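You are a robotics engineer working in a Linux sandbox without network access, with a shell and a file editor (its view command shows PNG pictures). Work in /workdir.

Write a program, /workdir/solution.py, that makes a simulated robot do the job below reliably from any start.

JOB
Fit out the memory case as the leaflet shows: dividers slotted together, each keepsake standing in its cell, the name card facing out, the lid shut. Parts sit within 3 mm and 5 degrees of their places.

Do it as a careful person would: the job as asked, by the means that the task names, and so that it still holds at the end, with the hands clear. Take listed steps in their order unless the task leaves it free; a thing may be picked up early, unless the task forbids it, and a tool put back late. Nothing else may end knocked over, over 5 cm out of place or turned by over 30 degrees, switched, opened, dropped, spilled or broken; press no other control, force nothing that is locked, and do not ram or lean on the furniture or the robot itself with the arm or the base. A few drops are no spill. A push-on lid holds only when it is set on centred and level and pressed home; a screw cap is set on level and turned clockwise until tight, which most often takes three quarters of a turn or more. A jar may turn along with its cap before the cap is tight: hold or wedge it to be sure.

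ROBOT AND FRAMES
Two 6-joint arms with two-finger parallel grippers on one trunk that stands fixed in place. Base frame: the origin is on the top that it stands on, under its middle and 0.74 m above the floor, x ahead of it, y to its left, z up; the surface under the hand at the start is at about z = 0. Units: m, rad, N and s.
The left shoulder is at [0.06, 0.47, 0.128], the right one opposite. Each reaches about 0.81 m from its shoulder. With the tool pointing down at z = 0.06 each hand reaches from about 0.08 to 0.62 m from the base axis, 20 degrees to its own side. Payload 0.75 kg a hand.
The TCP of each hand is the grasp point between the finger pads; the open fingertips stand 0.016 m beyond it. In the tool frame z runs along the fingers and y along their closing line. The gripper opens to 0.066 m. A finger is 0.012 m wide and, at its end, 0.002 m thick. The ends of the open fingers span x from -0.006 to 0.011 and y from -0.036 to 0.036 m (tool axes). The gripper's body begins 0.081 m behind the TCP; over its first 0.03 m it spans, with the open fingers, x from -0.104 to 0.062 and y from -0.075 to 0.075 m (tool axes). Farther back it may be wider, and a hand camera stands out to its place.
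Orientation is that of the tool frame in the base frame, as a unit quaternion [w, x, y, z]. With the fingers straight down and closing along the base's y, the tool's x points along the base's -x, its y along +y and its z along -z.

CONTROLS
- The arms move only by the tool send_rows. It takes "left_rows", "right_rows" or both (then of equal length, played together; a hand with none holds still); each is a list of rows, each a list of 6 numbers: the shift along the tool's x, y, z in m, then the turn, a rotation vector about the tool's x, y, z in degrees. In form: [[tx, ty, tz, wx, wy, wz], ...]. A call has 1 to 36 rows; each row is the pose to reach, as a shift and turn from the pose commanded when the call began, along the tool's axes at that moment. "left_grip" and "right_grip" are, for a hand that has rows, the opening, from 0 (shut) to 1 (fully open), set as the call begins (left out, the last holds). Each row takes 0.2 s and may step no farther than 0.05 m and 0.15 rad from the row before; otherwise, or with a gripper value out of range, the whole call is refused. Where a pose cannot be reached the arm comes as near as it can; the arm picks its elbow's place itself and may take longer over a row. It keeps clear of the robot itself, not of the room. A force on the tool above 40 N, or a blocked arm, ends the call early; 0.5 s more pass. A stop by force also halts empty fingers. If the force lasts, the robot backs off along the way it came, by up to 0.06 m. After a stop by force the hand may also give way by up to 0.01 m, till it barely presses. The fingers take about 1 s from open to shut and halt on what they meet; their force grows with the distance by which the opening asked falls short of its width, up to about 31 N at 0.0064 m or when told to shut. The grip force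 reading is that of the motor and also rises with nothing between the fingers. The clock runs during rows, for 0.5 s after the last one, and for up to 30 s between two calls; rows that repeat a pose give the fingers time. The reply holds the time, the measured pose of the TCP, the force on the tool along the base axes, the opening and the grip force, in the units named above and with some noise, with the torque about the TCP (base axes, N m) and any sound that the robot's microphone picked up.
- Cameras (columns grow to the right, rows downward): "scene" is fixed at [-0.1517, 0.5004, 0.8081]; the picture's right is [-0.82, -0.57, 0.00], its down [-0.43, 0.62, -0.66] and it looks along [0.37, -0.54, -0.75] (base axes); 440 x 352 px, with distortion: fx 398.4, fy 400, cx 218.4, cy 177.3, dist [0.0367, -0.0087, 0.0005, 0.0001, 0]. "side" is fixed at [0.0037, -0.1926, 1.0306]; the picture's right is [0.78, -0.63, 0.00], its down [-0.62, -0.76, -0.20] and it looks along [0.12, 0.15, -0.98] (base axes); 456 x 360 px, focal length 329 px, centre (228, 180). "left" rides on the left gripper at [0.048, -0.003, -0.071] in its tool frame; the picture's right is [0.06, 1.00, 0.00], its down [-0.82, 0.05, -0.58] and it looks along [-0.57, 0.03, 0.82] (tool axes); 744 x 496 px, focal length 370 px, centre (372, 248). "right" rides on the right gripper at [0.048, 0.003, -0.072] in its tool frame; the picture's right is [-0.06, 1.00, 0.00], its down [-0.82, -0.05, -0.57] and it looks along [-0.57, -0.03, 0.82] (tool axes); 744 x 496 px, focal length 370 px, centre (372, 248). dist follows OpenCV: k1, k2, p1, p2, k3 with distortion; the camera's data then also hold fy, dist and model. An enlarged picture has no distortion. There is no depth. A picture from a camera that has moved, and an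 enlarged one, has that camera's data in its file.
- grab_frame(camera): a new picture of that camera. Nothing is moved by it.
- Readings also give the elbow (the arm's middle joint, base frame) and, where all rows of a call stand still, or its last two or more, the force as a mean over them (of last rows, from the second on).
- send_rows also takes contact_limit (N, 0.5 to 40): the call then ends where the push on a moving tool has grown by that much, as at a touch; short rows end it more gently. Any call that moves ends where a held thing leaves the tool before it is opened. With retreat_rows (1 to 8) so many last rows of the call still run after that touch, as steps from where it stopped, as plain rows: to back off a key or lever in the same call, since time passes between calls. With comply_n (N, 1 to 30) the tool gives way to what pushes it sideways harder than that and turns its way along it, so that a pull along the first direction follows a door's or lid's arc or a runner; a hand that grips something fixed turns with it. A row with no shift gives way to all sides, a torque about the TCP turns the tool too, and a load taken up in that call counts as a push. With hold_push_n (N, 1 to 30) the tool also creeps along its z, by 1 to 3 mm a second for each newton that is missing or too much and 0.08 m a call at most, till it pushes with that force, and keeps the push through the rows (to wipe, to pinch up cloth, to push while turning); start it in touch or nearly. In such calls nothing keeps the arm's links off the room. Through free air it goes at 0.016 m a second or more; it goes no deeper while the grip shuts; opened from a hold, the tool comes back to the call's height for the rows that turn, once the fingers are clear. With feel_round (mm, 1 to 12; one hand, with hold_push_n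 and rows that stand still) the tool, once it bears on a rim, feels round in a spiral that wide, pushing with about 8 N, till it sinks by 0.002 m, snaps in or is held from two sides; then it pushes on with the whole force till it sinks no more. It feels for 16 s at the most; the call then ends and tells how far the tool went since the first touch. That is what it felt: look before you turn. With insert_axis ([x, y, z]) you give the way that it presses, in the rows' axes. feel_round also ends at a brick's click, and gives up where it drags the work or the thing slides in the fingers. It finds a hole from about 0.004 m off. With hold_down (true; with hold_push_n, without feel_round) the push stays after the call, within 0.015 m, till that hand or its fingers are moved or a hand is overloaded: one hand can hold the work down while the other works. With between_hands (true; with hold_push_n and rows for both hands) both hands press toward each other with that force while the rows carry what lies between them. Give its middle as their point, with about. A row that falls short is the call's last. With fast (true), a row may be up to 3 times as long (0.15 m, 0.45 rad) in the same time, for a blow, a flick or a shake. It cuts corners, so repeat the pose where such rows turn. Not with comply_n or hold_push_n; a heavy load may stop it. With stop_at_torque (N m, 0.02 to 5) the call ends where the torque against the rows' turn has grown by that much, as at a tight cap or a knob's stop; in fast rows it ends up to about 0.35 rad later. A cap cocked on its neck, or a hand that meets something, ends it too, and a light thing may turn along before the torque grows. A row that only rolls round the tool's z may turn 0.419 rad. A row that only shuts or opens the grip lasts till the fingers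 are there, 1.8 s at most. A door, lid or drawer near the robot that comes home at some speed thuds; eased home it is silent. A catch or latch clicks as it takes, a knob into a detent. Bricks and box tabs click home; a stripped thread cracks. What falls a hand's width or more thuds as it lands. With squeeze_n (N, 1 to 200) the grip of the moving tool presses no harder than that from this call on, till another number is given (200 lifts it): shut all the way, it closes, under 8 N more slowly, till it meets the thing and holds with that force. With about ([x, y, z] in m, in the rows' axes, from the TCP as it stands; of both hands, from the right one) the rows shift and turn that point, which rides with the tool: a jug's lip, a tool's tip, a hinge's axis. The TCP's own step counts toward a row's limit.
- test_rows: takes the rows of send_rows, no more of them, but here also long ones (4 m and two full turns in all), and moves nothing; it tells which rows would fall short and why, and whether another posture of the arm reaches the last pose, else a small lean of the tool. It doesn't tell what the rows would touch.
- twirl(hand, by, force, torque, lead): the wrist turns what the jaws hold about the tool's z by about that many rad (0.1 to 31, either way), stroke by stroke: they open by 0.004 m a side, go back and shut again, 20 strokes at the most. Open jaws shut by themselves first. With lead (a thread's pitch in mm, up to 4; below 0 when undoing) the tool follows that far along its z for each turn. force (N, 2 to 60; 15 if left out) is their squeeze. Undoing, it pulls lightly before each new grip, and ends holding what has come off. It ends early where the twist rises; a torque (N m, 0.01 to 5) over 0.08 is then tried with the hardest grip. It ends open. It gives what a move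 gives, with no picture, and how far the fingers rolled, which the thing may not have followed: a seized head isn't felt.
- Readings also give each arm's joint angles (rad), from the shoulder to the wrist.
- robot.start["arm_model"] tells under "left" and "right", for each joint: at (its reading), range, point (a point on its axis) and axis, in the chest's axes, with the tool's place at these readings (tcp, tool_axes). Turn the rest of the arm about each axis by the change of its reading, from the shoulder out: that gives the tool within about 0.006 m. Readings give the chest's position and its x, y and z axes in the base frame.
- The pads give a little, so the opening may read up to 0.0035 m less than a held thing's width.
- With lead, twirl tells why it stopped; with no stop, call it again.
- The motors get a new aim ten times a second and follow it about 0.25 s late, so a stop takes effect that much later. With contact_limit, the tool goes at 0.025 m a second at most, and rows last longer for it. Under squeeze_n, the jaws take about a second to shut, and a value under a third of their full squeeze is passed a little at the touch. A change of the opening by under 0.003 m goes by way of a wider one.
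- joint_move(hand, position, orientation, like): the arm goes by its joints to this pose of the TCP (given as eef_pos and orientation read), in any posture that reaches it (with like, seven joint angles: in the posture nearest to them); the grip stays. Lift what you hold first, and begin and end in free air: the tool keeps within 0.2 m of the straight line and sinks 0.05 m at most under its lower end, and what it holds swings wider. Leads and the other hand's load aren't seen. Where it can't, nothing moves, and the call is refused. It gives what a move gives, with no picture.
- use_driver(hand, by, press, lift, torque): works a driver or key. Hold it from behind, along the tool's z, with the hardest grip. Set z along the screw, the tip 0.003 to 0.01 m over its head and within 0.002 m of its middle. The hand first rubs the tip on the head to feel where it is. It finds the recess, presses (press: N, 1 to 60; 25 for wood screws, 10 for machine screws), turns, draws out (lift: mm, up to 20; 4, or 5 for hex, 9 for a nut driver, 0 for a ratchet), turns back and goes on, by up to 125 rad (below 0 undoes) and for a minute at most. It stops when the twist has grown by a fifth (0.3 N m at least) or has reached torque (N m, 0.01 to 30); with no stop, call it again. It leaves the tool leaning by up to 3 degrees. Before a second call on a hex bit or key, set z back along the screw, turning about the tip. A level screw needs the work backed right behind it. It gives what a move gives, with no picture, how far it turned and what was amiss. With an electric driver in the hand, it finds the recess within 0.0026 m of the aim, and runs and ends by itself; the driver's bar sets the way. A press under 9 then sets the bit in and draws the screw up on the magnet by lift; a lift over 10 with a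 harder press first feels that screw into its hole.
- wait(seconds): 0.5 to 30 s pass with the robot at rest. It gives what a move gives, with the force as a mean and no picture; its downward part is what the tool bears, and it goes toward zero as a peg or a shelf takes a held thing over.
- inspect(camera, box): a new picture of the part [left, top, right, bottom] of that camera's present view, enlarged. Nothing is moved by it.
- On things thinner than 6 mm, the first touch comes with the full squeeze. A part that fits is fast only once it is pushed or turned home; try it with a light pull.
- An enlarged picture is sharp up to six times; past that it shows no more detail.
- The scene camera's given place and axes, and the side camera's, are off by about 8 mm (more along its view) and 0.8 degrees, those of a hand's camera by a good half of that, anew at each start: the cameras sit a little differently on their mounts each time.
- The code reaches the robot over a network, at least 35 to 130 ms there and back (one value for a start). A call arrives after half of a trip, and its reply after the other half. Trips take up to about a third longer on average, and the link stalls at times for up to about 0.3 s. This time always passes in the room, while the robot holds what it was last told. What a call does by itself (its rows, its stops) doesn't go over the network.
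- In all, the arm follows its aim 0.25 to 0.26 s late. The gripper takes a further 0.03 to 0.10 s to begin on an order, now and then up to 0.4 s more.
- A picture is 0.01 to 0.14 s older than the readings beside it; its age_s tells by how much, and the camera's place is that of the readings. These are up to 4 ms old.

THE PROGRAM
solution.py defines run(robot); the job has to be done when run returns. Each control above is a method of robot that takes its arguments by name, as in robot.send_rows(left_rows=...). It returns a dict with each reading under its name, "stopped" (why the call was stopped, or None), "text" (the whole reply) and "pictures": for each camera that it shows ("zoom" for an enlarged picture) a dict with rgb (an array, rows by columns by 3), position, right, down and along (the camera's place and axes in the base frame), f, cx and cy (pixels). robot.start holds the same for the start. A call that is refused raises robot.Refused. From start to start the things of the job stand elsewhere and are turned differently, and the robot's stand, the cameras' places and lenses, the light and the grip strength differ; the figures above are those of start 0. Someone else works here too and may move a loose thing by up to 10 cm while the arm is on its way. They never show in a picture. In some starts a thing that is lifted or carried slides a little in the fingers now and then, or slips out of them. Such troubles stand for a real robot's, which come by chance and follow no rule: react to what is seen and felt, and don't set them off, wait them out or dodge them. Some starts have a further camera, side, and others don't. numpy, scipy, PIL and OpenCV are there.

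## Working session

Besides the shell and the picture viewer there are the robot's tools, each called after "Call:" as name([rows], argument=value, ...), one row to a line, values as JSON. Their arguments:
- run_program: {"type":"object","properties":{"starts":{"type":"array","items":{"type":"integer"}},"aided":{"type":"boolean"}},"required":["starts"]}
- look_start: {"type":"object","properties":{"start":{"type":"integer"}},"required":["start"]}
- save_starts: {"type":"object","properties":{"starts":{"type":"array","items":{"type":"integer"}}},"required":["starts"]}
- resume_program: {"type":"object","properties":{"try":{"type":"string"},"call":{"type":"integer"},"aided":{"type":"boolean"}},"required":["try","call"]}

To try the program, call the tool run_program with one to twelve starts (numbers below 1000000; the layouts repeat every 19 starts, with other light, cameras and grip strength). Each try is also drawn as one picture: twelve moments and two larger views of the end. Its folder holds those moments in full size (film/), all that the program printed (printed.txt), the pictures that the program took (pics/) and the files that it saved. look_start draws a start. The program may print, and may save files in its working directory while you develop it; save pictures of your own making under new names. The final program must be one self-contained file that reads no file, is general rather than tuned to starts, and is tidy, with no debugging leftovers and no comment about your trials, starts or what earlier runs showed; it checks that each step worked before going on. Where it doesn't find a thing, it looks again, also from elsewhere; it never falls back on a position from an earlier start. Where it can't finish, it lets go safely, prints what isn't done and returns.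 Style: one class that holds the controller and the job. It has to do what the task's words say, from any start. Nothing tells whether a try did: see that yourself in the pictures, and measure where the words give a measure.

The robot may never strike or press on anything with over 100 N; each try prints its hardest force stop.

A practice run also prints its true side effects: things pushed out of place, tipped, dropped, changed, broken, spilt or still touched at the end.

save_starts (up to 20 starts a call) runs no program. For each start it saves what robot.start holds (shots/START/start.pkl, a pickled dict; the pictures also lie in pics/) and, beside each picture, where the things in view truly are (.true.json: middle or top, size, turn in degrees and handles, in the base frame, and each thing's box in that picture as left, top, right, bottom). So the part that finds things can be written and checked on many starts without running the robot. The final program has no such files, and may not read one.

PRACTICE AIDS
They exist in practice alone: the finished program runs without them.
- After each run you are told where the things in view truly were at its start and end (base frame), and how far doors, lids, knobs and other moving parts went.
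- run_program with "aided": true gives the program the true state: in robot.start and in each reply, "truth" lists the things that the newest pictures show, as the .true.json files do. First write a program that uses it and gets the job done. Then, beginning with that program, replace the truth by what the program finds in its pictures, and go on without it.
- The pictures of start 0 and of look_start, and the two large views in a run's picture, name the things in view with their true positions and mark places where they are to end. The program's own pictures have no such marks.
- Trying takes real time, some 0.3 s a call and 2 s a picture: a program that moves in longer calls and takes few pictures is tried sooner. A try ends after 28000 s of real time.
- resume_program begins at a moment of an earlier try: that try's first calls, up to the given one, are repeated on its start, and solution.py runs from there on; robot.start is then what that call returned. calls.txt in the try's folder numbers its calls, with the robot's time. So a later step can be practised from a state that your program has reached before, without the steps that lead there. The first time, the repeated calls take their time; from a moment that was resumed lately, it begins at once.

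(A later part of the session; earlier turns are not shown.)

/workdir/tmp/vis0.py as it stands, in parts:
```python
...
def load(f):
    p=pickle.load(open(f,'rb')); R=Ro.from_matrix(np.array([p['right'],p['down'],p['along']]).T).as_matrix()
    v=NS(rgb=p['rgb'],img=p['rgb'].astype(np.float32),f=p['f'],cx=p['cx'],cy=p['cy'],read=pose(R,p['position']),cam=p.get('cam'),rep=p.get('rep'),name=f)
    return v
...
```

```bash
cd /workdir; cat tmp/vis0.py; cat tmp/fing2.py
```

```text
import sys; sys.path.insert(0,'/workdir/tmp')
from base import *
from types import SimpleNamespace as NS
def pose(R=np.eye(3),p=(0,0,0)):
    T=np.eye(4); T[:3,:3]=R; T[:3,3]=p; return T
def inv(T): return pose(T[:3,:3].T,-T[:3,:3].T@T[:3,3])
def app(T,P): return P@T[:3,:3].T+T[:3,3]
def rot(w): return cv2.Rodrigues(np.asarray(w,float))[0]
def load(f):
    p=pickle.load(open(f,'rb')); R=Ro.from_matrix(np.array([p['right'],p['down'],p['along']]).T).as_matrix()
    v=NS(rgb=p['rgb'],img=p['rgb'].astype(np.float32),f=p['f'],cx=p['cx'],cy=p['cy'],read=pose(R,p['position']),cam=p.get('cam'),rep=p.get('rep'),name=f)
    return v
def proj(v,T,P):
    C=app(inv(T),P); z=np.maximum(C[...,2],1e-4)
    return np.stack([v.cx-.5+v.f*C[...,0]/z,v.cy-.5+v.f*C[...,1]/z],-1),C
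def rays(v,T,uv):
    d=np.stack([(uv[...,0]+.5-v.cx)/v.f,(uv[...,1]+.5-v.cy)/v.f,np.ones(uv.shape[:-1])],-1)
    return d@T[:3,:3].T
COL=dict(table=(190,186,182),mat=(72,112,72),wood=(105,74,58),floor=(190,182,160),beech=(165,135,100),ply=(195,165,120),teal=(88,155,158),card=(185,165,130),brass=(190,140,45))
def cast(o,D,lo,hi):
    with np.errstate(divide='ignore',invalid='ignore'):
        iD=(1/np.where(np.abs(D)<1e-12,1e-12,D)).astype(np.float32)[:,None,:]
    a=(lo-o).astype(np.float32)[None]*iD; b=(hi-o).astype(np.float32)[None]*iD
    tn=np.minimum(a,b); t0=tn.max(2); t1=np.maximum(a,b).min(2)
    t0=np.where((t0<t1)&(t0>0),t0,np.inf); k=t0.argmin(1); i=np.arange(len(D))
    return t0[i,k],k,tn[i,k].argmax(1)
def finger_mask(v,thr=60):
    g=cv2.GaussianBlur(v.img,(0,0),1.2); mx=g.max(2); mn=g.min(2)
    m=((mx<75)&(mx-mn<9+0.12*mx)).astype(np.uint8)
    m=cv2.morphologyEx(m,cv2.MORPH_OPEN,np.ones((7,7),np.uint8))
    n,lab,st,_=cv2.connectedComponentsWithStats(m)
    keep=[i for i in range(1,n) if st[i,4]>8000]
    return cv2.dilate(np.isin(lab,keep).astype(np.uint8),np.ones((9,9),np.uint8))>0
def samples(v,T,boxes,lines,step=7,side=1.2):
    lo=np.array([b[1] for b in boxes]);hi=np.array([b[2] for b in boxes]); col=np.array([COL[b[0]] for b in boxes],float)
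    P=[];Dn=[];ID=[]
    H,W=v.img.shape[:2]; o=T[:3,3]
    def add(a,b,idn):
        L=np.linalg.norm(b-a); s=np.linspace(0,1,max(int(L/0.0005),3)+2)[1:-1]; Q=a+s[:,None]*(b-a)
        uv,Cc=proj(v,T,Q); ok=(Cc[:,2]>0.02)&(uv[:,0]>3)&(uv[:,0]<W-4)&(uv[:,1]>3)&(uv[:,1]<H-4)
        if ok.sum()<2: return
        Q=Q[ok];uv=uv[ok]; c=np.r_[0,np.cumsum(np.linalg.norm(np.diff(uv,axis=0),axis=1))]
        if c[-1]<4: return
        n=max(int(c[-1]/(step*(2 if idn[0]<0 else 1))),1); k=np.searchsorted(c,(np.arange(n)+.5)*c[-1]/n)
        P.append(Q[k]);Dn.append(np.tile((b-a)/L,(n,1)));ID.append(np.tile(idn,(n,1)))
    for k in range(1,len(boxes)):
        for ax in range(3):
            i,j=[a for a in range(3) if a!=ax]
            for si in(0,1):
                for sj in(0,1):
                    a=lo[k].copy(); a[i]=(lo,hi)[si][k][i]; a[j]=(lo,hi)[sj][k][j]; b=a.copy(); b[ax]=hi[k][ax]
                    if (o[i]-a[i])*(2*si-1)<0 and (o[j]-a[j])*(2*sj-1)<0: continue
                    add(a,b,[k,i+3*si,j+3*sj])
    for k,(a,b,ax) in enumerate(lines): add(np.array(a),np.array(b),[-1-k,ax,2])
    P=np.vstack(P);Dn=np.vstack(Dn);ID=np.vstack(ID)
    uv,Cc=proj(v,T,P); t=proj(v,T,P+Dn*1e-4)[0]-uv; t/=np.linalg.norm(t,axis=1)[:,None]; n=np.stack([-t[:,1],t[:,0]],1)
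    res=[cast(o,rays(v,T,uv+s*n),lo,hi) for s in(-.05,.05,-side,side,-2.5*side,2.5*side)]
    z=Cc[:,2]
    vis=np.minimum(res[0][0],res[1][0])>z-0.0004
    vis&=np.minimum(res[0][0],res[1][0])<z+0.002
    cs=[col[k]*np.where(a==2,1,0.5)[:,None] for t_,k,a in res]
    same=lambda a,b:np.abs(cs[a]-cs[b]).max(1)<1
    ridge=ID[:,0]<0
    ok=vis&same(0,2)&same(1,3)&(same(0,1)==ridge)&same(2,4)&same(3,5)
    ok&=~v.mask[uv[:,1].round().astype(int),uv[:,0].round().astype(int)]
    return NS(P=P[ok],uv=uv[ok],n=n[ok],t=t[ok],C=Cc[ok],a=cs[2][ok],b=cs[3][ok],ID=ID[ok],ridge=ridge[ok])
def profiles(v,S,R):
    s=np.arange(-R-4,R+5,1.0)
    g=S.uv[:,None,None,:]+s[None,:,None,None]*S.n[:,None,None,:]+np.array([-2,0,2.])[None,None,:,None]*S.t[:,None,None,:]
    N=len(g); g=g.reshape(N,-1,2).astype(np.float32)
    I=cv2.remap(v.img,g[...,0],g[...,1],cv2.INTER_LINEAR,borderMode=cv2.BORDER_REPLICATE).reshape(N,len(s),3,3).mean(2)
    M=cv2.remap(v.mask.astype(np.uint8),g[...,0],g[...,1],cv2.INTER_NEAREST,borderValue=1).reshape(N,len(s),3).max(2)
    from scipy.ndimage import gaussian_filter1d as gf
    I0=gf(I,1.5,axis=1); d1=gf(I,1.0,axis=1,order=1); d2=-gf(I,1.2,axis=1,order=2)
    def feat(c):
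        l=np.log(c+8); return np.stack([l.mean(-1)*0.5,(l[...,0]-l[...,1])*1.2,(l[...,0]+l[...,1]-2*l[...,2])*0.5],-1)
    e=feat(S.b)-feat(S.a); en=np.linalg.norm(e,axis=1)+1e-9
    A=np.array([[.5/3]*3,[1.2,-1.2,0],[.5,.5,-1]])
    w=(e/en[:,None])@A/((S.a+S.b)/2+8)*((S.a+S.b).mean(1)[:,None]/2+8)
    raw=np.einsum('nsc,nc->ns',d1,w)
    rel=raw/(I0.mean(2)+8)*3.2/en[:,None]
    rr=d2.mean(2); raw=np.where(S.ridge[:,None],rr,raw); rel=np.where(S.ridge[:,None],rr/(I0.mean(2)+8)*45,rel)
    pk=np.zeros_like(raw,bool); pk[:,1:-1]=(raw[:,1:-1]>raw[:,:-2])&(raw[:,1:-1]>=raw[:,2:])
    sub=np.zeros_like(raw); den=raw[:,:-2]-2*raw[:,1:-1]+raw[:,2:]
    sub[:,1:-1]=np.clip(.5*(raw[:,:-2]-raw[:,2:])/np.where(den<0,den,-1),-.5,.5)
    sc=np.clip((rel-0.12)/0.4,0,1)*pk*(M==0)
    sc=np.where(S.ridge[:,None]&(rel>4),0,sc)
    return s[4:-4],sc[:,4:-4],(s+sub)[:,4:-4]
def jac(v,S,T):
    z=S.C[:,2]; g=np.stack([S.n[:,0],S.n[:,1],-(S.n[:,0]*S.C[:,0]+S.n[:,1]*S.C[:,1])/z],1)*(v.f/z)[:,None]
    return g@T[:3,:3].T      # px per world shift of the point
def campert(T,d,c):
    Rd=rot(d[3:]); return pose(Rd@T[:3,:3],c+Rd@(T[:3,3]-c)+d[:3])
def fit(v,T,boxes,lines,sig=(0.006,0.04),rng=np.random.default_rng(0),coarse=True):
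    from scipy.ndimage import gaussian_filter1d as gf, maximum_filter1d as mf
    sg=np.repeat(sig,3)
    for rep,R in enumerate(([60,20] if coarse else [])):
        S=samples(v,T,boxes,lines if rep else [],step=12); g=jac(v,S,T); c=T[:3,3]
        Jm=-np.hstack([g,np.cross(S.P-c,g)])
        s,sc,loc=profiles(v,S,R)
        mu=np.zeros(6); L=np.diag(sg*(1 if rep==0 else .3))
        for w in ([12,10,8,6,5,4,3,2] if rep==0 else [5,4,3,2,1.5]):
            Ker=np.exp(-.5*((s[:,None]-s[None])/w)**2).astype(np.float32)
            F=np.stack([(sc*Ker[i]).max(1) for i in range(len(s))],1); F[:,[0,-1]]=0
            X=mu+rng.standard_normal((1500,6))@L.T
            k=np.clip(np.round(X@Jm.T).astype(int)+R,0,2*R)
            val=F[np.arange(len(Jm))[None],k].sum(1)-0.5*((X/sg)**2).sum(1)
            el=X[np.argsort(-val)[:60]]; mu=el.mean(0); L=np.linalg.cholesky(np.cov(el.T)*1.5+np.diag(sg**2)*1e-5)
        T=campert(T,mu,c)
    for w in [2.5,1.5,1.0]:
        S=samples(v,T,boxes,lines); g=jac(v,S,T); c=T[:3,3]; Jm=-np.hstack([g,np.cross(S.P-c,g)])
        s,sc,loc=profiles(v,S,8); d=np.zeros(6)
        for it in range(6):
            pr=Jm@d; ww=sc/(1+((loc-pr[:,None])/w)**2)**2; k=ww.argmax(1); i=np.arange(len(k)); wt=ww[i,k]; y=loc[i,k]
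            d=np.linalg.solve((Jm.T*wt)@Jm+np.diag(1/sg**2),(Jm.T*wt)@y)
        T=campert(T,d,c)
    S.res=y-Jm@d; S.sc=sc[i,k]; S.g=g; S.J=Jm; S.y=y
    return T,S
def draw(v,T,S,out=None,z=1):
    im=cv2.resize(v.rgb[...,::-1],None,fx=z,fy=z,interpolation=cv2.INTER_CUBIC).copy(); uv=proj(v,T,S.P)[0]
    for p,t,r,sc in zip(uv,S.t,S.res,S.sc):
        c=(0,255,0) if abs(r)<.8 and sc>0.1 else (0,255,255) if abs(r)<2 and sc>.1 else (0,0,255)
        cv2.line(im,tuple((((p-t*1.5)+.5)*z*16-8).astype(int)),tuple((((p+t*1.5)+.5)*z*16-8).astype(int)),c,1,cv2.LINE_AA,4)
    im=im[::-1,::-1]
    if out: cv2.imwrite(out,im)
    return im
def B(m,x,y,z,name=''): return [m,np.array([min(x),min(y),min(z)])/1000,np.array([max(x),max(y),max(z)])/1000,name]
def model0():
    b=[B('table',(-2000,2000),(-2000,2000),(-10,0)),B('mat',(-115,185),(-375,385),(0,6),'mat'),B('floor',(-76,76),(-106,106),(6,11),'floor')]
    for s in(-1,1):
        b+=[B('wood',(76*s,84*s),(-114,114),(6,50),f'wallx{s}'),B('wood',(-84,84),(106*s,114*s),(6,50),f'wally{s}')]
    for x in(-80,-33):
        b+=[B('ply',(x-2,x+2),(260-105.5,260+105.5),(6,21),f'long{x}'),B('teal',(x-2,x+2),(-230-75.5,-230+75.5),(6,36),f'short{x}')]
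        for y in((-105.5,-38.5),(-33.5,33.5),(38.5,105.5)): b+=[B('ply',(x-2,x+2),(260+y[0],260+y[1]),(6,36),f'long{x}_{y[0]}')]
    b+=[B('card',(19,21),(-220,-170),(6,38),'card')]
    return b
def ortho(v,T,o,ex,ey,ru,rv,s):
    """plane o+u*ex+v*ey (mm); returns BGR picture with ticks"""
    u=np.arange(ru[0],ru[1],1/s); w=np.arange(rv[0],rv[1],1/s)
    P=(np.array(o,float)+u[None,:,None]*np.array(ex)+w[:,None,None]*np.array(ey))/1000
    uv,Cc=proj(v,T,P); uv=uv.astype(np.float32)
    im=cv2.remap(v.rgb,uv[...,0],uv[...,1],cv2.INTER_CUBIC)[...,::-1].copy()
    ok=(uv[...,0]>0)&(uv[...,0]<v.rgb.shape[1]-1)&(uv[...,1]>0)&(uv[...,1]<v.rgb.shape[0]-1)
    if hasattr(v,'mask'): ok&=cv2.remap(v.mask.astype(np.uint8),uv[...,0],uv[...,1],cv2.INTER_NEAREST)==0
    return im,ok,u,w
def ticks(im,u,w,st,gain=1.0):
    im=np.clip(im*gain,0,255).astype(np.uint8); s=1/(u[1]-u[0])
    for a in range(int(np.ceil(u[0]/st))*st,int(u[-1])+1,st):
        x=int(round((a-u[0])*s)); cv2.putText(im,str(a),(x-8,10),0,.35,(0,255,255),1)
        for b in range(int(np.ceil(w[0]/st))*st,int(w[-1])+1,st):
            y=int(round((b-w[0])*s)); cv2.circle(im,(x,y),1,(0,255,255),-1)
    for b in range(int(np.ceil(w[0]/st))*st,int(w[-1])+1,st): cv2.putText(im,str(b),(0,int((b-w[0])*s)+3),0,.35,(0,255,255),1)
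    return im
P1=dict(matx0=-115,matx1=185,maty0=-375,maty1=385,matz=6,cx=84,cy=114,ix=76,iy=106,top=50,floor=11.5,ribc=26,ribg=2.4,ribw=6.4,ribd=101,ribz=37,
 d0=-80,d1=-33,ly=260,sy=-230,ll=105.5,sl=75.5,dt=2,dz=36,slotz=21,lslot=36,sslot=26,slotw=2.3,cardx=20,cardy=-195,cardt=1,cardw=25,cardz=38,
 hz=18,hin=2.6,hout=6.6,hl=10,lh=70,sh=55,cin=1.8,cout=6,stopz=14,stopin=0.4,stopout=5.4,stopl=30,
 hy0=25.7,hy1=28.7,hx=-89.4,hgap=-87.4,hlip=20.7,htop=34,hbot=11,hfl=14,hbar=17,gx=-107.4,gy=-364.7,gs=25.4,
 lidx=93,lidy=265,lidw=14,lidz0=9,lidz1=17)
def model1(q,lid=True):
    q=NS(**q)
    b=[B('table',(-2000,2000),(-2000,2000),(-10,0)),B('mat',(q.matx0,q.matx1),(q.maty0,q.maty1),(0,q.matz)),B('floor',(-q.ix,q.ix),(-q.iy,q.iy),(6,q.floor))]
    for s in(-1,1):
        b+=[B('wood',(q.ix*s,q.cx*s),(-q.cy,q.cy),(6,q.top)),B('wood',(-q.cx,q.cx),(q.iy*s,q.cy*s),(6,q.top))]
        for t in(-1,1):
            for u in(-1,1): b+=[B('wood',(t*q.ribc+u*q.ribg,t*q.ribc+u*q.ribw),(s*q.ribd,s*q.iy),(q.floor,q.ribz))]
            b+=[B('beech',(t*(84+q.stopin),t*(84+q.stopout)),(s*(114-q.stopl),s*(114+q.stopout)),(6,q.stopz)),B('beech',(t*(84-q.stopl),t*(84+q.stopout)),(s*(114+q.stopin),s*(114+q.stopout)),(6,q.stopz))]
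        b+=[B('brass',(q.hx,-q.cx),(s*q.hy0,s*q.hy1),(q.hbot,q.htop)),B('brass',(q.hx,q.hgap),(s*q.hlip,s*q.hy0),(q.hbot,q.htop))]
        b+=[B('beech',(q.cardx+s*q.cin,q.cardx+s*q.cout),(q.cardy-q.hl,q.cardy+q.hl),(6,q.hz))]
        if lid: b+=[B('wood',(q.lidx+s*84,q.lidx+s*(84-q.lidw)),(q.lidy-114,q.lidy+114),(q.lidz0,q.lidz1)),B('wood',(q.lidx-84,q.lidx+84),(q.lidy+s*114,q.lidy+s*(114-q.lidw)),(q.lidz0,q.lidz1))]
    b+=[B('brass',(q.hx,-q.cx),(-q.hy0,q.hy0),(q.hbot,q.hfl)),B('brass',(q.hx,q.hgap),(-q.hy0,q.hy0),(q.hbot,q.hbar))]
    for x in(q.d0,q.d1):
        X=(x-q.dt,x+q.dt)
        b+=[B('ply',X,(q.ly-q.ll,q.ly+q.ll),(6,q.slotz)),B('teal',X,(q.sy-q.sl,q.sy+q.sl),(q.slotz,q.dz))]
        for y in((-q.ll,-q.lslot-q.slotw),(-q.lslot+q.slotw,q.lslot-q.slotw),(q.lslot+q.slotw,q.ll)): b+=[B('ply',X,(q.ly+y[0],q.ly+y[1]),(6,q.dz))]
        for y in((-q.sl,-q.sslot-q.slotw),(-q.sslot+q.slotw,q.sslot-q.slotw),(q.sslot+q.slotw,q.sl)): b+=[B('teal',X,(q.sy+y[0],q.sy+y[1]),(6,q.dz))]
        for s in(-1,1):
            for y in(q.ly-q.lh,q.ly+q.lh,q.sy-q.sh,q.sy+q.sh): b+=[B('beech',(x+s*q.hin,x+s*q.hout),(y-q.hl,y+q.hl),(6,q.hz))]
    b+=[B('card',(q.cardx-q.cardt,q.cardx+q.cardt),(q.cardy-q.cardw,q.cardy+q.cardw),(6,q.cardz))]
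    L=[]
    for k in range(12): x=(q.gx+q.gs*k)/1000; L.append(([x,-.368,q.matz/1000],[x,.378,q.matz/1000],0))
    for k in range(30):
        if k%5 in(0,1,2,3) or 1: y=(q.gy+q.gs*k)/1000; L.append(([-.108,y,q.matz/1000],[.178,y,q.matz/1000],1))
    return b,L
from vis0 import *
from scipy.optimize import least_squares
from scipy.ndimage import gaussian_filter1d as gf
Xn=pickle.load(open('tmp/Xn.pkl','rb'))
V=[]
for run in('006_start0','006_start2'):
    for h in 'rl':
        for g in(100,80,60,40,20,7):
            v=load(f'runs/{run}/g{h}{g:03d}.pkl'); hand=v.cam; v.g=0.066*g/100; v.set=(run,hand); v.hand=hand; v.k=len(V)
            v.X=inv(pose(qR(v.rep[hand+'_orientation']),v.rep[hand+'_eef_pos']))@v.read; V.append(v)
            if g in(100,40): print(run,h,v.X[:3,3]*1000)
for s in range(38):
    d=pickle.load(open(f'shots/{s}/start.pkl','rb'))
    for h in('left','right'):
        p=d['pictures'][h]; V.append(NS(rgb=p['rgb'],img=p['rgb'].astype(np.float32),f=p['f'],cx=p['cx'],cy=p['cy'],g=0.066,set=(s,h),hand=h,k=0))
sets=list(dict.fromkeys(v.set for v in V))
F0=np.array([-6,0,16, 6,0,16, 6,2,16, -17,4,-34, 16,12,-14.])
def segs(F,g):
    P=F.reshape(5,3)/1000+[0,g/2,0]; out=[]
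    for s in(-1,1):
        Q=P*[1,s,1]; out+=[(Q[3],Q[0],s,30),(Q[0],Q[1],s,8),(Q[2],Q[4],s,25)]
    return out
def pts(F,g):
    P=[];D=[];Sg=[]
    for a,b,s,n in segs(F,g):
        t=np.linspace(.12,.88,n)[:,None]; P.append(a+t*(b-a)); D.append(np.tile(b-a,(n,1))); Sg+=[s]*n
    return np.vstack(P),np.vstack(D),np.array(Sg)
def X_of(h,d): return campert(Xn[h],d,Xn[h][:3,3])
def meas(v,X,F,R):
    P,D,Sg=pts(F,v.g); uv=proj(v,X,P)[0]; t=proj(v,X,P+D*1e-3)[0]-uv; t/=np.linalg.norm(t,axis=1)[:,None]; n=np.stack([-t[:,1],t[:,0]],1)*-Sg[:,None]
    s=np.arange(-R-3,R+4.); g=(uv[:,None]+s[None,:,None]*n[:,None]).astype(np.float32)
    L=cv2.remap(cv2.GaussianBlur(v.img.mean(2),(0,0),.7),g[...,0],g[...,1],cv2.INTER_LINEAR,borderMode=cv2.BORDER_REPLICATE)
    d=gf(L,1,axis=1,order=1); rel=d/(gf(L,1.5,axis=1)+8); dark=np.roll(L,4,1)<80
    k=(rel*dark)[:,3:-3].argmax(1)+3; i=np.arange(len(k)); sub=.5*(d[i,k-1]-d[i,k+1])/np.minimum(d[i,k-1]-2*d[i,k]+d[i,k+1],-1e-6)
    ok=(rel[i,k]>.1)&(uv[:,0]>5)&(uv[:,0]<739)&(uv[:,1]<490)
    return uv+(s[k]+np.clip(sub,-1,1))[:,None]*n,n,ok
F=F0.copy(); Dd={s:np.zeros(6) for s in sets}; dg=np.zeros(24)
sg=np.repeat([.003,.01],3)
for it,R in enumerate([45,35,20,10,5,3,3]):
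    act=[v for v in V if it>=2 or v.set in sets[:4]]
    for v in act: v.m=meas(v,X_of(v.hand,Dd[v.set]),F,R if v.set in sets[:4] else [0,0,45,25,10,4,3][it])
    for inner in range(4):
        H=np.diag(np.r_[np.ones(15)*.05,np.ones(24)*3]); G=-H@np.r_[F-F0,dg]; blocks={}; rs=[]
        for st in sets:
            vs=[v for v in act if v.set==st]
            if not vs: continue
            def res(F,d,dg): return np.concatenate([(((proj(v,X_of(v.hand,d),pts(F,v.g+(dg[v.k]/1000 if v.g<.065 else 0))[0])[0]-v.m[0])*v.m[1]).sum(1))[v.m[2]] for v in vs])
            r=res(F,Dd[st],dg); Jd=np.stack([(res(F,Dd[st]+e*1e-5,dg)-r)/1e-5 for e in np.eye(6)],1)
            Jf=np.stack([(res(F+e*.01,Dd[st],dg)-r)/.01 for e in np.eye(15)]+[(res(F,Dd[st],dg+e*.01)-r)/.01 if st in sets[:4] else 0*r for e in np.eye(24)],1)
            c=max(np.median(abs(r))*2,.5); w=1/(1+(r/c)**2)/c**2*.3; rs.append(np.median(abs(r)))
            A=(Jd.T*w)@Jd+np.diag(1/sg**2); Bm=(Jd.T*w)@Jf; a=-(Jd.T*w)@r-Dd[st]/sg**2
            H+=(Jf.T*w)@Jf-Bm.T@np.linalg.solve(A,Bm); G+=-(Jf.T*w)@r-Bm.T@np.linalg.solve(A,a); blocks[st]=(A,Bm,a)
        x=np.linalg.solve(H,G); F+=x[:15]; dg+=x[15:]
        for st,(A,Bm,a) in blocks.items(): Dd[st]+=np.linalg.solve(A,a-Bm@x)
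    print(it,np.round(np.percentile(rs,[10,50,90,100]),2),F.round(2))
print(dg.round(2)); 
for s in sets[:12]: print(s,(Dd[s][:3]*1000).round(2),np.degrees(Dd[s][3:]).round(2))
A=np.array(list(Dd.values())); print(A.mean(0)*1000,A.std(0)*1000,abs(A).max(0)*1000)
pickle.dump((F,{s:X_of(s[1],Dd[s]) for s in sets}),open('tmp/fing.pkl','wb'))
```

View /workdir/start0/pics/000_scene.png

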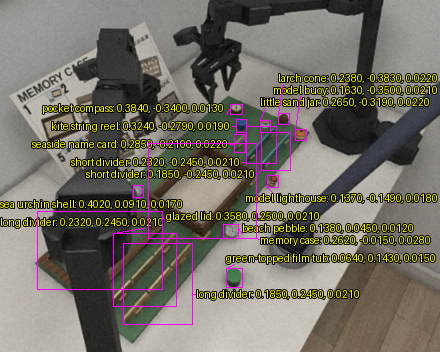

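```bash
cd /workdir; ls runs runs/006_start0 runs/003_start0 shots/0 shots/0/pics | head -200; python3 -c "
import json;print(json.dumps(json.load(open('shots/0/pics/000_scene.true.json')))[:5000])" ; cat tmp/kin1.py; cat tmp/list.py
```

```text
runs:
002_start0
003_start0
005_start0
005_start1
006_start0
006_start2
007_start0

runs/003_start0:
calls.txt
film
film.png
front.pkl
front.png
front1.pkl
front1.png
front2.pkl
front2.png
front3.pkl
front3.png
leaf.pkl
leaf.png
leaf1.pkl
leaf1.png
leaf2.pkl
leaf2.png
leaf3.pkl
leaf3.png
leaf4.pkl
leaf4.png
leaf5.pkl
leaf5.png
leaf6.pkl
leaf6.png
lid.pkl
lid.png
long.pkl
long.png
pics
printed.txt
rib.pkl
rib.png
rib1.pkl
rib1.png
short.pkl
short.png
solution.py

runs/006_start0:
calls.txt
film
film.png
gl000.pkl
gl000.png
gl007.pkl
gl007.png
gl020.pkl
gl020.png
gl040.pkl
gl040.png
gl060.pkl
gl060.png
gl080.pkl
gl080.png
gl100.pkl
gl100.png
gr000.pkl
gr000.png
gr007.pkl
gr007.png
gr020.pkl
gr020.png
gr040.pkl
gr040.png
gr060.pkl
gr060.png
gr080.pkl
gr080.png
gr100.pkl
gr100.png
log.pkl
pics
printed.txt
side_a.pkl
side_a.png
side_b.pkl
side_b.png
side_c.pkl
side_c.png
side_d.pkl
side_d.png
side_e.pkl
side_e.png
solution.py
start.pkl
v00.pkl
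v00.png
v01.pkl
v01.png
v02.pkl
v02.png
v03.pkl
v03.png
v04.pkl
v04.png
v05.pkl
v05.png
v06.pkl
v06.png
v07.pkl
v07.png
v08.pkl
v08.png
v09.pkl
v09.png
v10.pkl
v10.png
v11.pkl
v11.png
v12.pkl
v12.png
v13.pkl
v13.png
v14.pkl
v14.png
v15.pkl
v15.png
v16.pkl
v16.png
v17.pkl
v17.png
v18.pkl
v18.png
v19.pkl
v19.png
v20.pkl
v20.png
v21.pkl
v21.png
v22.pkl
v22.png
v23.pkl
v23.png
v24.pkl
v24.png
v25.pkl
v25.png
v26.pkl
v26.png
v27.pkl
v27.png
v28.pkl
v28.png

shots/0:
pics
start.pkl

shots/0/pics:
000_left.json
000_left.png
000_left.true.json
000_right.json
000_right.png
000_right.true.json
000_scene.json
000_scene.png
000_scene.true.json
000_side.json
000_side.png
000_side.true.json
{"time_s": 0.0, "things": [{"name": "long divider", "centre": [0.185, 0.245, 0.021], "size": [0.211, 0.004, 0.03], "yaw": -90.0, "tilt": 0, "foot_top_z": [0.006, 0.036], "box": [123, 243, 192, 324]}, {"name": "short divider", "centre": [0.185, -0.245, 0.021], "size": [0.151, 0.004, 0.03], "yaw": -90.0, "tilt": 0, "foot_top_z": [0.006, 0.036], "box": [261, 132, 290, 170]}, {"name": "long divider", "centre": [0.232, 0.245, 0.021], "size": [0.211, 0.004, 0.03], "yaw": -90.0, "tilt": 0, "foot_top_z": [0.006, 0.036], "box": [113, 233, 176, 306]}, {"name": "short divider", "centre": [0.232, -0.245, 0.021], "size": [0.151, 0.004, 0.03], "yaw": -90.0, "tilt": 0, "foot_top_z": [0.006, 0.036], "box": [246, 126, 276, 163]}, {"name": "model lighthouse", "centre": [0.137, -0.149, 0.018], "size": [0.025, 0.025, 0.031], "yaw": 13.0, "tilt": 16, "foot_top_z": [-0.001, 0.037], "box": [267, 175, 278, 187]}, {"name": "little sand jar", "centre": [0.265, -0.319, 0.022], "size": [0.027, 0.027, 0.031], "yaw": 72.0, "tilt": 0, "foot_top_z": [0.006, 0.037], "box": [260, 120, 270, 132]}, {"name": "sea urchin shell", "centre":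 [0.402, 0.091, 0.017], "size": [0.035, 0.035, 0.022], "yaw": -29.0, "tilt": 0, "foot_top_z": [0.006, 0.028], "box": [133, 185, 143, 197]}, {"name": "pocket compass", "centre": [0.384, -0.34, 0.013], "size": [0.035, 0.035, 0.014], "yaw": 33.0, "tilt": 0, "foot_top_z": [0.006, 0.02], "box": [230, 104, 242, 114]}, {"name": "beach pebble", "centre": [0.138, 0.045, 0.012], "size": [0.036, 0.036, 0.019], "yaw": 6.0, "tilt": 17, "foot_top_z": [-0.003, 0.027], "box": [223, 224, 238, 238]}, {"name": "model buoy", "centre": [0.163, -0.35, 0.021], "size": [0.031, 0.031, 0.03], "yaw": 86.0, "tilt": 0, "foot_top_z": [0.006, 0.036], "box": [295, 129, 306, 140]}, {"name": "kite string reel", "centre": [0.324, -0.279, 0.019], "size": [0.03, 0.03, 0.026], "yaw": 2.0, "tilt": 0, "foot_top_z": [0.006, 0.032], "box": [236, 119, 246, 132]}, {"name": "larch cone", "centre": [0.238, -0.383, 0.022], "size": [0.03, 0.03, 0.031], "yaw": -100.0, "tilt": 0, "foot_top_z": [0.006, 0.037], "box": [278, 113, 289, 124]}, {"name": "green-topped film tub", "centre": [0.064, 0.143, 0.015], "size": [0.033, 0.033, 0.029], "yaw": -105.0, "tilt": 0, "foot_top_z": [0.0, 0.029], "box": [226, 268, 242, 287]}, {"name": "glazed lid", "centre": [0.358, 0.25, 0.021], "size": [0.228, 0.168, 0.03], "yaw": -90.0, "tilt": 0, "foot_top_z": [0.006, 0.037], "box": [37, 211, 162, 289]}, {"name": "seaside name card", "centre": [0.285, -0.21, 0.022], "size": [0.05, 0.002, 0.032], "yaw": -90.0, "tilt": 0, "foot_top_z": [0.006, 0.038], "box": [234, 134, 245, 152]}, {"name": "memory case", "centre": [0.262, -0.015, 0.028], "size": [0.228, 0.174, 0.044], "yaw": -90.0, "tilt": 0, "foot_top_z": [0.006, 0.05], "box": [148, 143, 256, 238]}]}
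from vis0 import *
q,VT=pickle.load(open('tmp/ba.pkl','rb')); F,X=pickle.load(open('tmp/fing.pkl','rb'))
for run,off in(('006_start0',(0.265,-0.015,0)),('006_start2',(0.315,-0.015,0))):
    st=pickle.load(open(f'runs/{run}/start.pkl','rb')); prev={}
    for n,T in VT:
        if run not in n: continue
        v=load(n); h=v.cam; K=Kin(st,h); qm=np.array(v.rep[h+'_joint angles'])[J]
        Tt=pose(p=off)@T@inv(X[(run,h)]); Tr=pose(qR(v.rep[h+'_orientation']),v.rep[h+'_eef_pos'])
        qt=K.ik(Tt[:3,3],Tt[:3,:3],qm); qr=K.ik(Tr[:3,3],Tr[:3,:3],qm)
        f=lambda v,n=1:' '.join(f'{x:6.{n}f}' for x in v)
        print(n[-7:-4],h[0],f(qr,2),'| dq',f((qt-qr)*1000),'| dp',f((Tt[:3,3]-Tr[:3,3])*1000),'|',''.join('+' if d>.01 else '-' if d<-.01 else '.' for d in qr-prev.get(h,qr))); prev[h]=qr
import json,glob,pickle
for s in range(19):
    T={}
    for f in sorted(glob.glob(f'shots/{s}/pics/*.true.json')):
        for t in json.load(open(f))['things']:
            T[(t['name'],tuple(t['centre']))]=t
    d=pickle.load(open(f'shots/{s}/start.pkl','rb'))
    print('==',s,d['left_eef_pos'],d['right_eef_pos'],d['chest position'],list(d['pictures']), d['arm_model']['left']['point'][0],d['arm_model']['right']['point'][0])
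    if s<5:
      for k,t in sorted(T.items()):
        print('  ',t['name'],t['centre'],t['size'],t['yaw'],t['tilt'])
    else:
      print('  ', '; '.join(f"{t['name'].split()[-1][:5]} {t['centre'][0]*1000:.0f},{t['centre'][1]*1000:.0f}"+(f" y{t['yaw']:.0f}" if t['name'].split()[-1] in('divider','lid','case','card') else '')+(f" T{t['tilt']}" if t['tilt'] else '') for k,t in sorted(T.items())))
```

```bash
cd /workdir; cat tmp/mont.py; python3 tmp/mont.py tmp/a.png 3 0.8 runs/006_start0/v0[0-8].png; python3 tmp/mont.py tmp/b.png 3 0.8 runs/006_start0/v1[3-9].png runs/006_start0/gr0{00,07}.png; python3 tmp/list.py | cut -c1-600 | tail -32
```

```text
import cv2,numpy as np,sys
def mont(files,out,cols=2,scale=1.0,label=True):
    ims=[]
    for f in files:
        rot=f.endswith('@')
        im=cv2.imread(f.rstrip('@'))
        if im is None: print('missing',f); continue
        if rot: im=np.ascontiguousarray(im[::-1,::-1])
        if scale!=1: im=cv2.resize(im,None,fx=scale,fy=scale,interpolation=cv2.INTER_AREA if scale<1 else cv2.INTER_CUBIC)
        if label: cv2.putText(im,f.split('/')[-1][:-4],(4,14),0,0.5,(0,255,255),1)
        ims.append(im)
    H=max(i.shape[0] for i in ims); W=max(i.shape[1] for i in ims)
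    rows=(len(ims)+cols-1)//cols
    M=np.zeros((H*rows,W*cols,3),np.uint8)
    for k,i in enumerate(ims): M[k//cols*H:k//cols*H+i.shape[0],k%cols*W:k%cols*W+i.shape[1]]=i
    cv2.imwrite(out,M)
if __name__=='__main__':
    mont(sys.argv[4:],sys.argv[1],int(sys.argv[2]),float(sys.argv[3]))
   sea urchin shell [0.112, -0.017, 0.011] [0.035, 0.035, 0.022] -4.0 0
   seaside name card [0.285, -0.21, 0.022] [0.05, 0.002, 0.032] -90.0 0
   short divider [0.185, -0.245, 0.021] [0.151, 0.004, 0.03] -90.0 0
   short divider [0.232, -0.245, 0.021] [0.151, 0.004, 0.03] -90.0 0
== 5 [0.395, 0.4688, 0.2414] [0.2603, -0.4038, 0.2489] [-0.0, 0.0, 0.1281] ['scene', 'right', 'left', 'side'] [0.06, 0.47, -0.048] [0.06, -0.47, -0.048]
   pebbl 396,-379; lid 358,250 y-90; spool 615,540; tub 284,-305; reel 137,-105 T14; cone 103,-171; jar 436,-74; divid 185,245 y-90; divid 232,245 y-90; buoy 406,-438; light 242,-366; compa 37,-162; shell 322,-178; card 285,-210 y-90; divid 185,-245 y-90; divid 232,-245 y-90
== 6 [0.2864, 0.0252, 0.2225] [0.2845, -0.2097, 0.2794] [0.0, 0.0002, 0.1278] ['scene', 'right', 'left', 'side'] [0.06, 0.47, -0.048] [0.06, -0.47, -0.048]
   pebbl 138,-210 T17; lid 420,329 y-14 T2; tub 342,176; reel 226,-365; cone 505,-355; jar 105,-289; divid 185,245 y-90; divid 232,245 y-90; case 262,-15 y-90; buoy 399,-353; light 458,-87 T29; compa 457,-254 T17; shell 323,-198; card 285,-210 y-90; divid 185,-245 y-90; divid 232,-245 y-90
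== 7 [0.3493, 0.0436, 0.2223] [0.4149, -0.3155, 0.2245] [-0.0, 0.0001, 0.1278] ['scene', 'right', 'left', 'side'] [0.06, 0.47, -0.048] [0.06, -0.47, -0.048]
   pebbl 412,-56; lid 358,250 y-90; tub 412,12; reel 534,-283; cone 449,-281; jar 112,-116; divid 185,245 y-90; divid 232,245 y-90; case 262,-15 y-90; buoy 394,-251; light 386,-430; compa 231,-361; shell 449,-218; card 285,-210 y-90; divid 185,-245 y-90; divid 232,-245 y-90
== 8 [0.3424, 0.0839, 0.223] [0.299, -0.1876, 0.2597] [0.0, 0.0, 0.128] ['scene', 'right', 'left', 'side'] [0.06, 0.47, -0.048] [0.06, -0.47, -0.048]
   pebbl 119,53; lid 358,250 y-90; tub 438,-38; reel 410,-246; cone 406,-373; jar 503,-320; divid 185,245 y-90; divid 232,245 y-90; case 262,-15 y-90; buoy 391,-186; light 142,-292 T27; compa 275,-354; shell 388,70; card 285,-210 y-90; divid 185,-245 y-90; divid 232,-245 y-90
== 9 [0.3261, 0.1371, 0.2663] [0.318, -0.153, 0.2248] [0.0, -0.0, 0.128] ['scene', 'right', 'left', 'side'] [0.06, 0.47, -0.048] [0.06, -0.47, -0.048]
   pebbl 408,-278; lid 370,348 y96; tub 116,96; reel 417,-30; cone 102,-32; jar 426,-360; divid 185,245 y-90; divid 232,245 y-90; case 262,-15 y-90; buoy 357,-171; light 109,-157; compa 252,-388; shell 436,85; card 285,-210 y-90; divid 185,-245 y-90; divid 232,-245 y-90
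== 10 [0.276, 0.0842, 0.2776] [0.3577, -0.2152, 0.2249] [-0.0002, 0.0, 0.128] ['scene', 'right', 'left', 'side'] [0.06, 0.47, -0.048] [0.06, -0.47, -0.048]
   pebbl 442,-79; lid 369,298 y82; tub 397,30; reel 514,-317; cone 65,-165; jar 343,-290; divid 185,245 y-90; divid 232,245 y-90; case 262,-15 y-90; buoy 138,-251 T22; light 432,-151; compa 444,-215; shell 412,80; card 285,-210 y-90; divid 185,-245 y-90; divid 232,-245 y-90
== 11 [0.2851, 0.0436, 0.2704] [0.3676, -0.3426, 0.2917] [0.0001, -0.0, 0.128] ['scene', 'right', 'left', 'side'] [0.06, 0.47, -0.048] [0.06, -0.47, -0.048]
   pebbl 462,-106; lid 408,200 y-90; tub 443,-180; reel 164,-178; cone 174,-119; jar 309,-451 T19; divid 235,195 y-90; divid 282,195 y-90; case 312,-65 y-90; buoy 439,-327; light 188,-299 T17; compa 232,-493; shell 491,21; card 335,-260 y-90; divid 235,-295 y-90; divid 282,-295 y-90
== 12 [0.3472, 0.0608, 0.222] [0.3399, -0.2423, 0.2253] [-0.0001, 0.0, 0.128] ['scene', 'right', 'left', 'side'] [0.06, 0.47, -0.048] [0.06, -0.47, -0.048]
   pebbl 335,-224; lid 345,308 y92; tub 408,-192; reel 506,-298; cone 140,-244 T34; jar 398,-286; divid 185,245 y-90; divid 232,245 y-90; case 262,-15 y-90; buoy 306,-313; light 245,-358; compa 345,-383; shell 120,35; card 285,-210 y-90; divid 185,-245 y-90; divid 232,-245 y-90
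== 13 [0.3442, 0.0771, 0.2231] [0.3491, -0.2279, 0.2248] [-0.0001, 0.0, 0.1279] ['scene', 'right', 'left', 'side'] [0.06, 0.47, -0.048] [0.06, -0.47, -0.048]
   pebbl 411,-295; lid 358,250 y-90; tub 109,-12; reel 523,-246; cone 394,-400 T36; jar 410,-52; divid 185,245 y-90; divid 232,245 y-90; case 262,-15 y-90; buoy 403,-216; light 100,-155; compa 60,-254; shell 401,-115; card 285,-210 y-90; divid 185,-245 y-90; divid 232,-245 y-90
== 14 [0.3361, 0.1067, 0.2235] [0.318, -0.1527, 0.2534] [-0.0001, 0.0001, 0.128] ['scene', 'right', 'left', 'side'] [0.06, 0.47, -0.048] [0.06, -0.47, -0.048]
   pebbl 445,-66; lid 358,250 y-90; tub 412,12; reel 220,-351; cone 381,-239; jar 152,-160; divid 185,245 y-90; divid 232,245 y-90; case 262,-15 y-90; buoy 401,-311; light 140,-246 T20; compa 280,-273; shell 412,80; card 285,-210 y-90; divid 185,-245 y-90; divid 232,-245 y-90
== 15 [0.3346, 0.1123, 0.2618] [0.3134, -0.1614, 0.2243] [-0.0001, 0.0, 0.1281] ['scene', 'right', 'left', 'side'] [0.06, 0.47, -0.048] [0.06, -0.47, -0.048]
   pebbl 412,-56; lid 336,291 y-88; tub 103,95; reel 304,-272; cone 101,-183; jar 139,22 T19; divid 185,245 y-90; divid 232,245 y-90; case 262,-15 y-90; buoy 346,-388; light 520,-257; compa 410,-299; shell 412,80; card 285,-210 y-90; divid 185,-245 y-90; divid 232,-245 y-90
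== 16 [0.3948, 0.4709, 0.2023] [0.277, -0.3139, 0.346] [-0.0001, -0.0, 0.128] ['scene', 'right', 'left', 'side'] [0.06, 0.47, -0.048] [0.06, -0.47, -0.048]
   pebbl 438,-70; top 403,686; lid 358,200 y-90; tub 516,-338; reel 361,-338; cone 24,-307; jar 93,-217; divid 185,195 y-90; divid 232,195 y-90; buoy 285,-435; light 315,-263; compa 369,-418; shell 420,1; card 285,-260 y-90; divid 185,-295 y-90; divid 232,-295 y-90
== 17 [0.3309, 0.1217, 0.2236] [0.3229, -0.1427, 0.2605] [0.0, -0.0001, 0.1281] ['scene', 'right', 'left', 'side'] [0.06, 0.47, -0.048] [0.06, -0.47, -0.048]
   pebbl 433,-272; lid 386,321 y9 T2; tub 31,120; reel 387,-87; cone 414,5; jar -10,-212; divid 185,245 y-90; divid 232,245 y-90; case 262,-15 y-90; buoy 378,-404 T13; light 438,-44; compa 251,-353; shell 381,169; card 285,-210 y-90; divid 185,-245 y-90; divid 232,-245 y-90
== 18 [0.3271, 0.1323, 0.2237] [0.2986, -0.1887, 0.2573] [-0.0001, 0.0001, 0.1282] ['scene', 'right', 'left', 'side'] [0.06, 0.47, -0.048] [0.06, -0.47, -0.048]
   pebbl 335,-265; lid 308,250 y-90; board 250,-10; tub 370,76; reel 415,-380 T13; cone 43,-194; jar 481,-291; divid 135,245 y-90; divid 182,245 y-90; buoy 384,-109; light 89,11 T19; compa 310,-171; shell 359,-52; card 235,-210 y-90; divid 135,-245 y-90; divid 182,-245 y-90
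```

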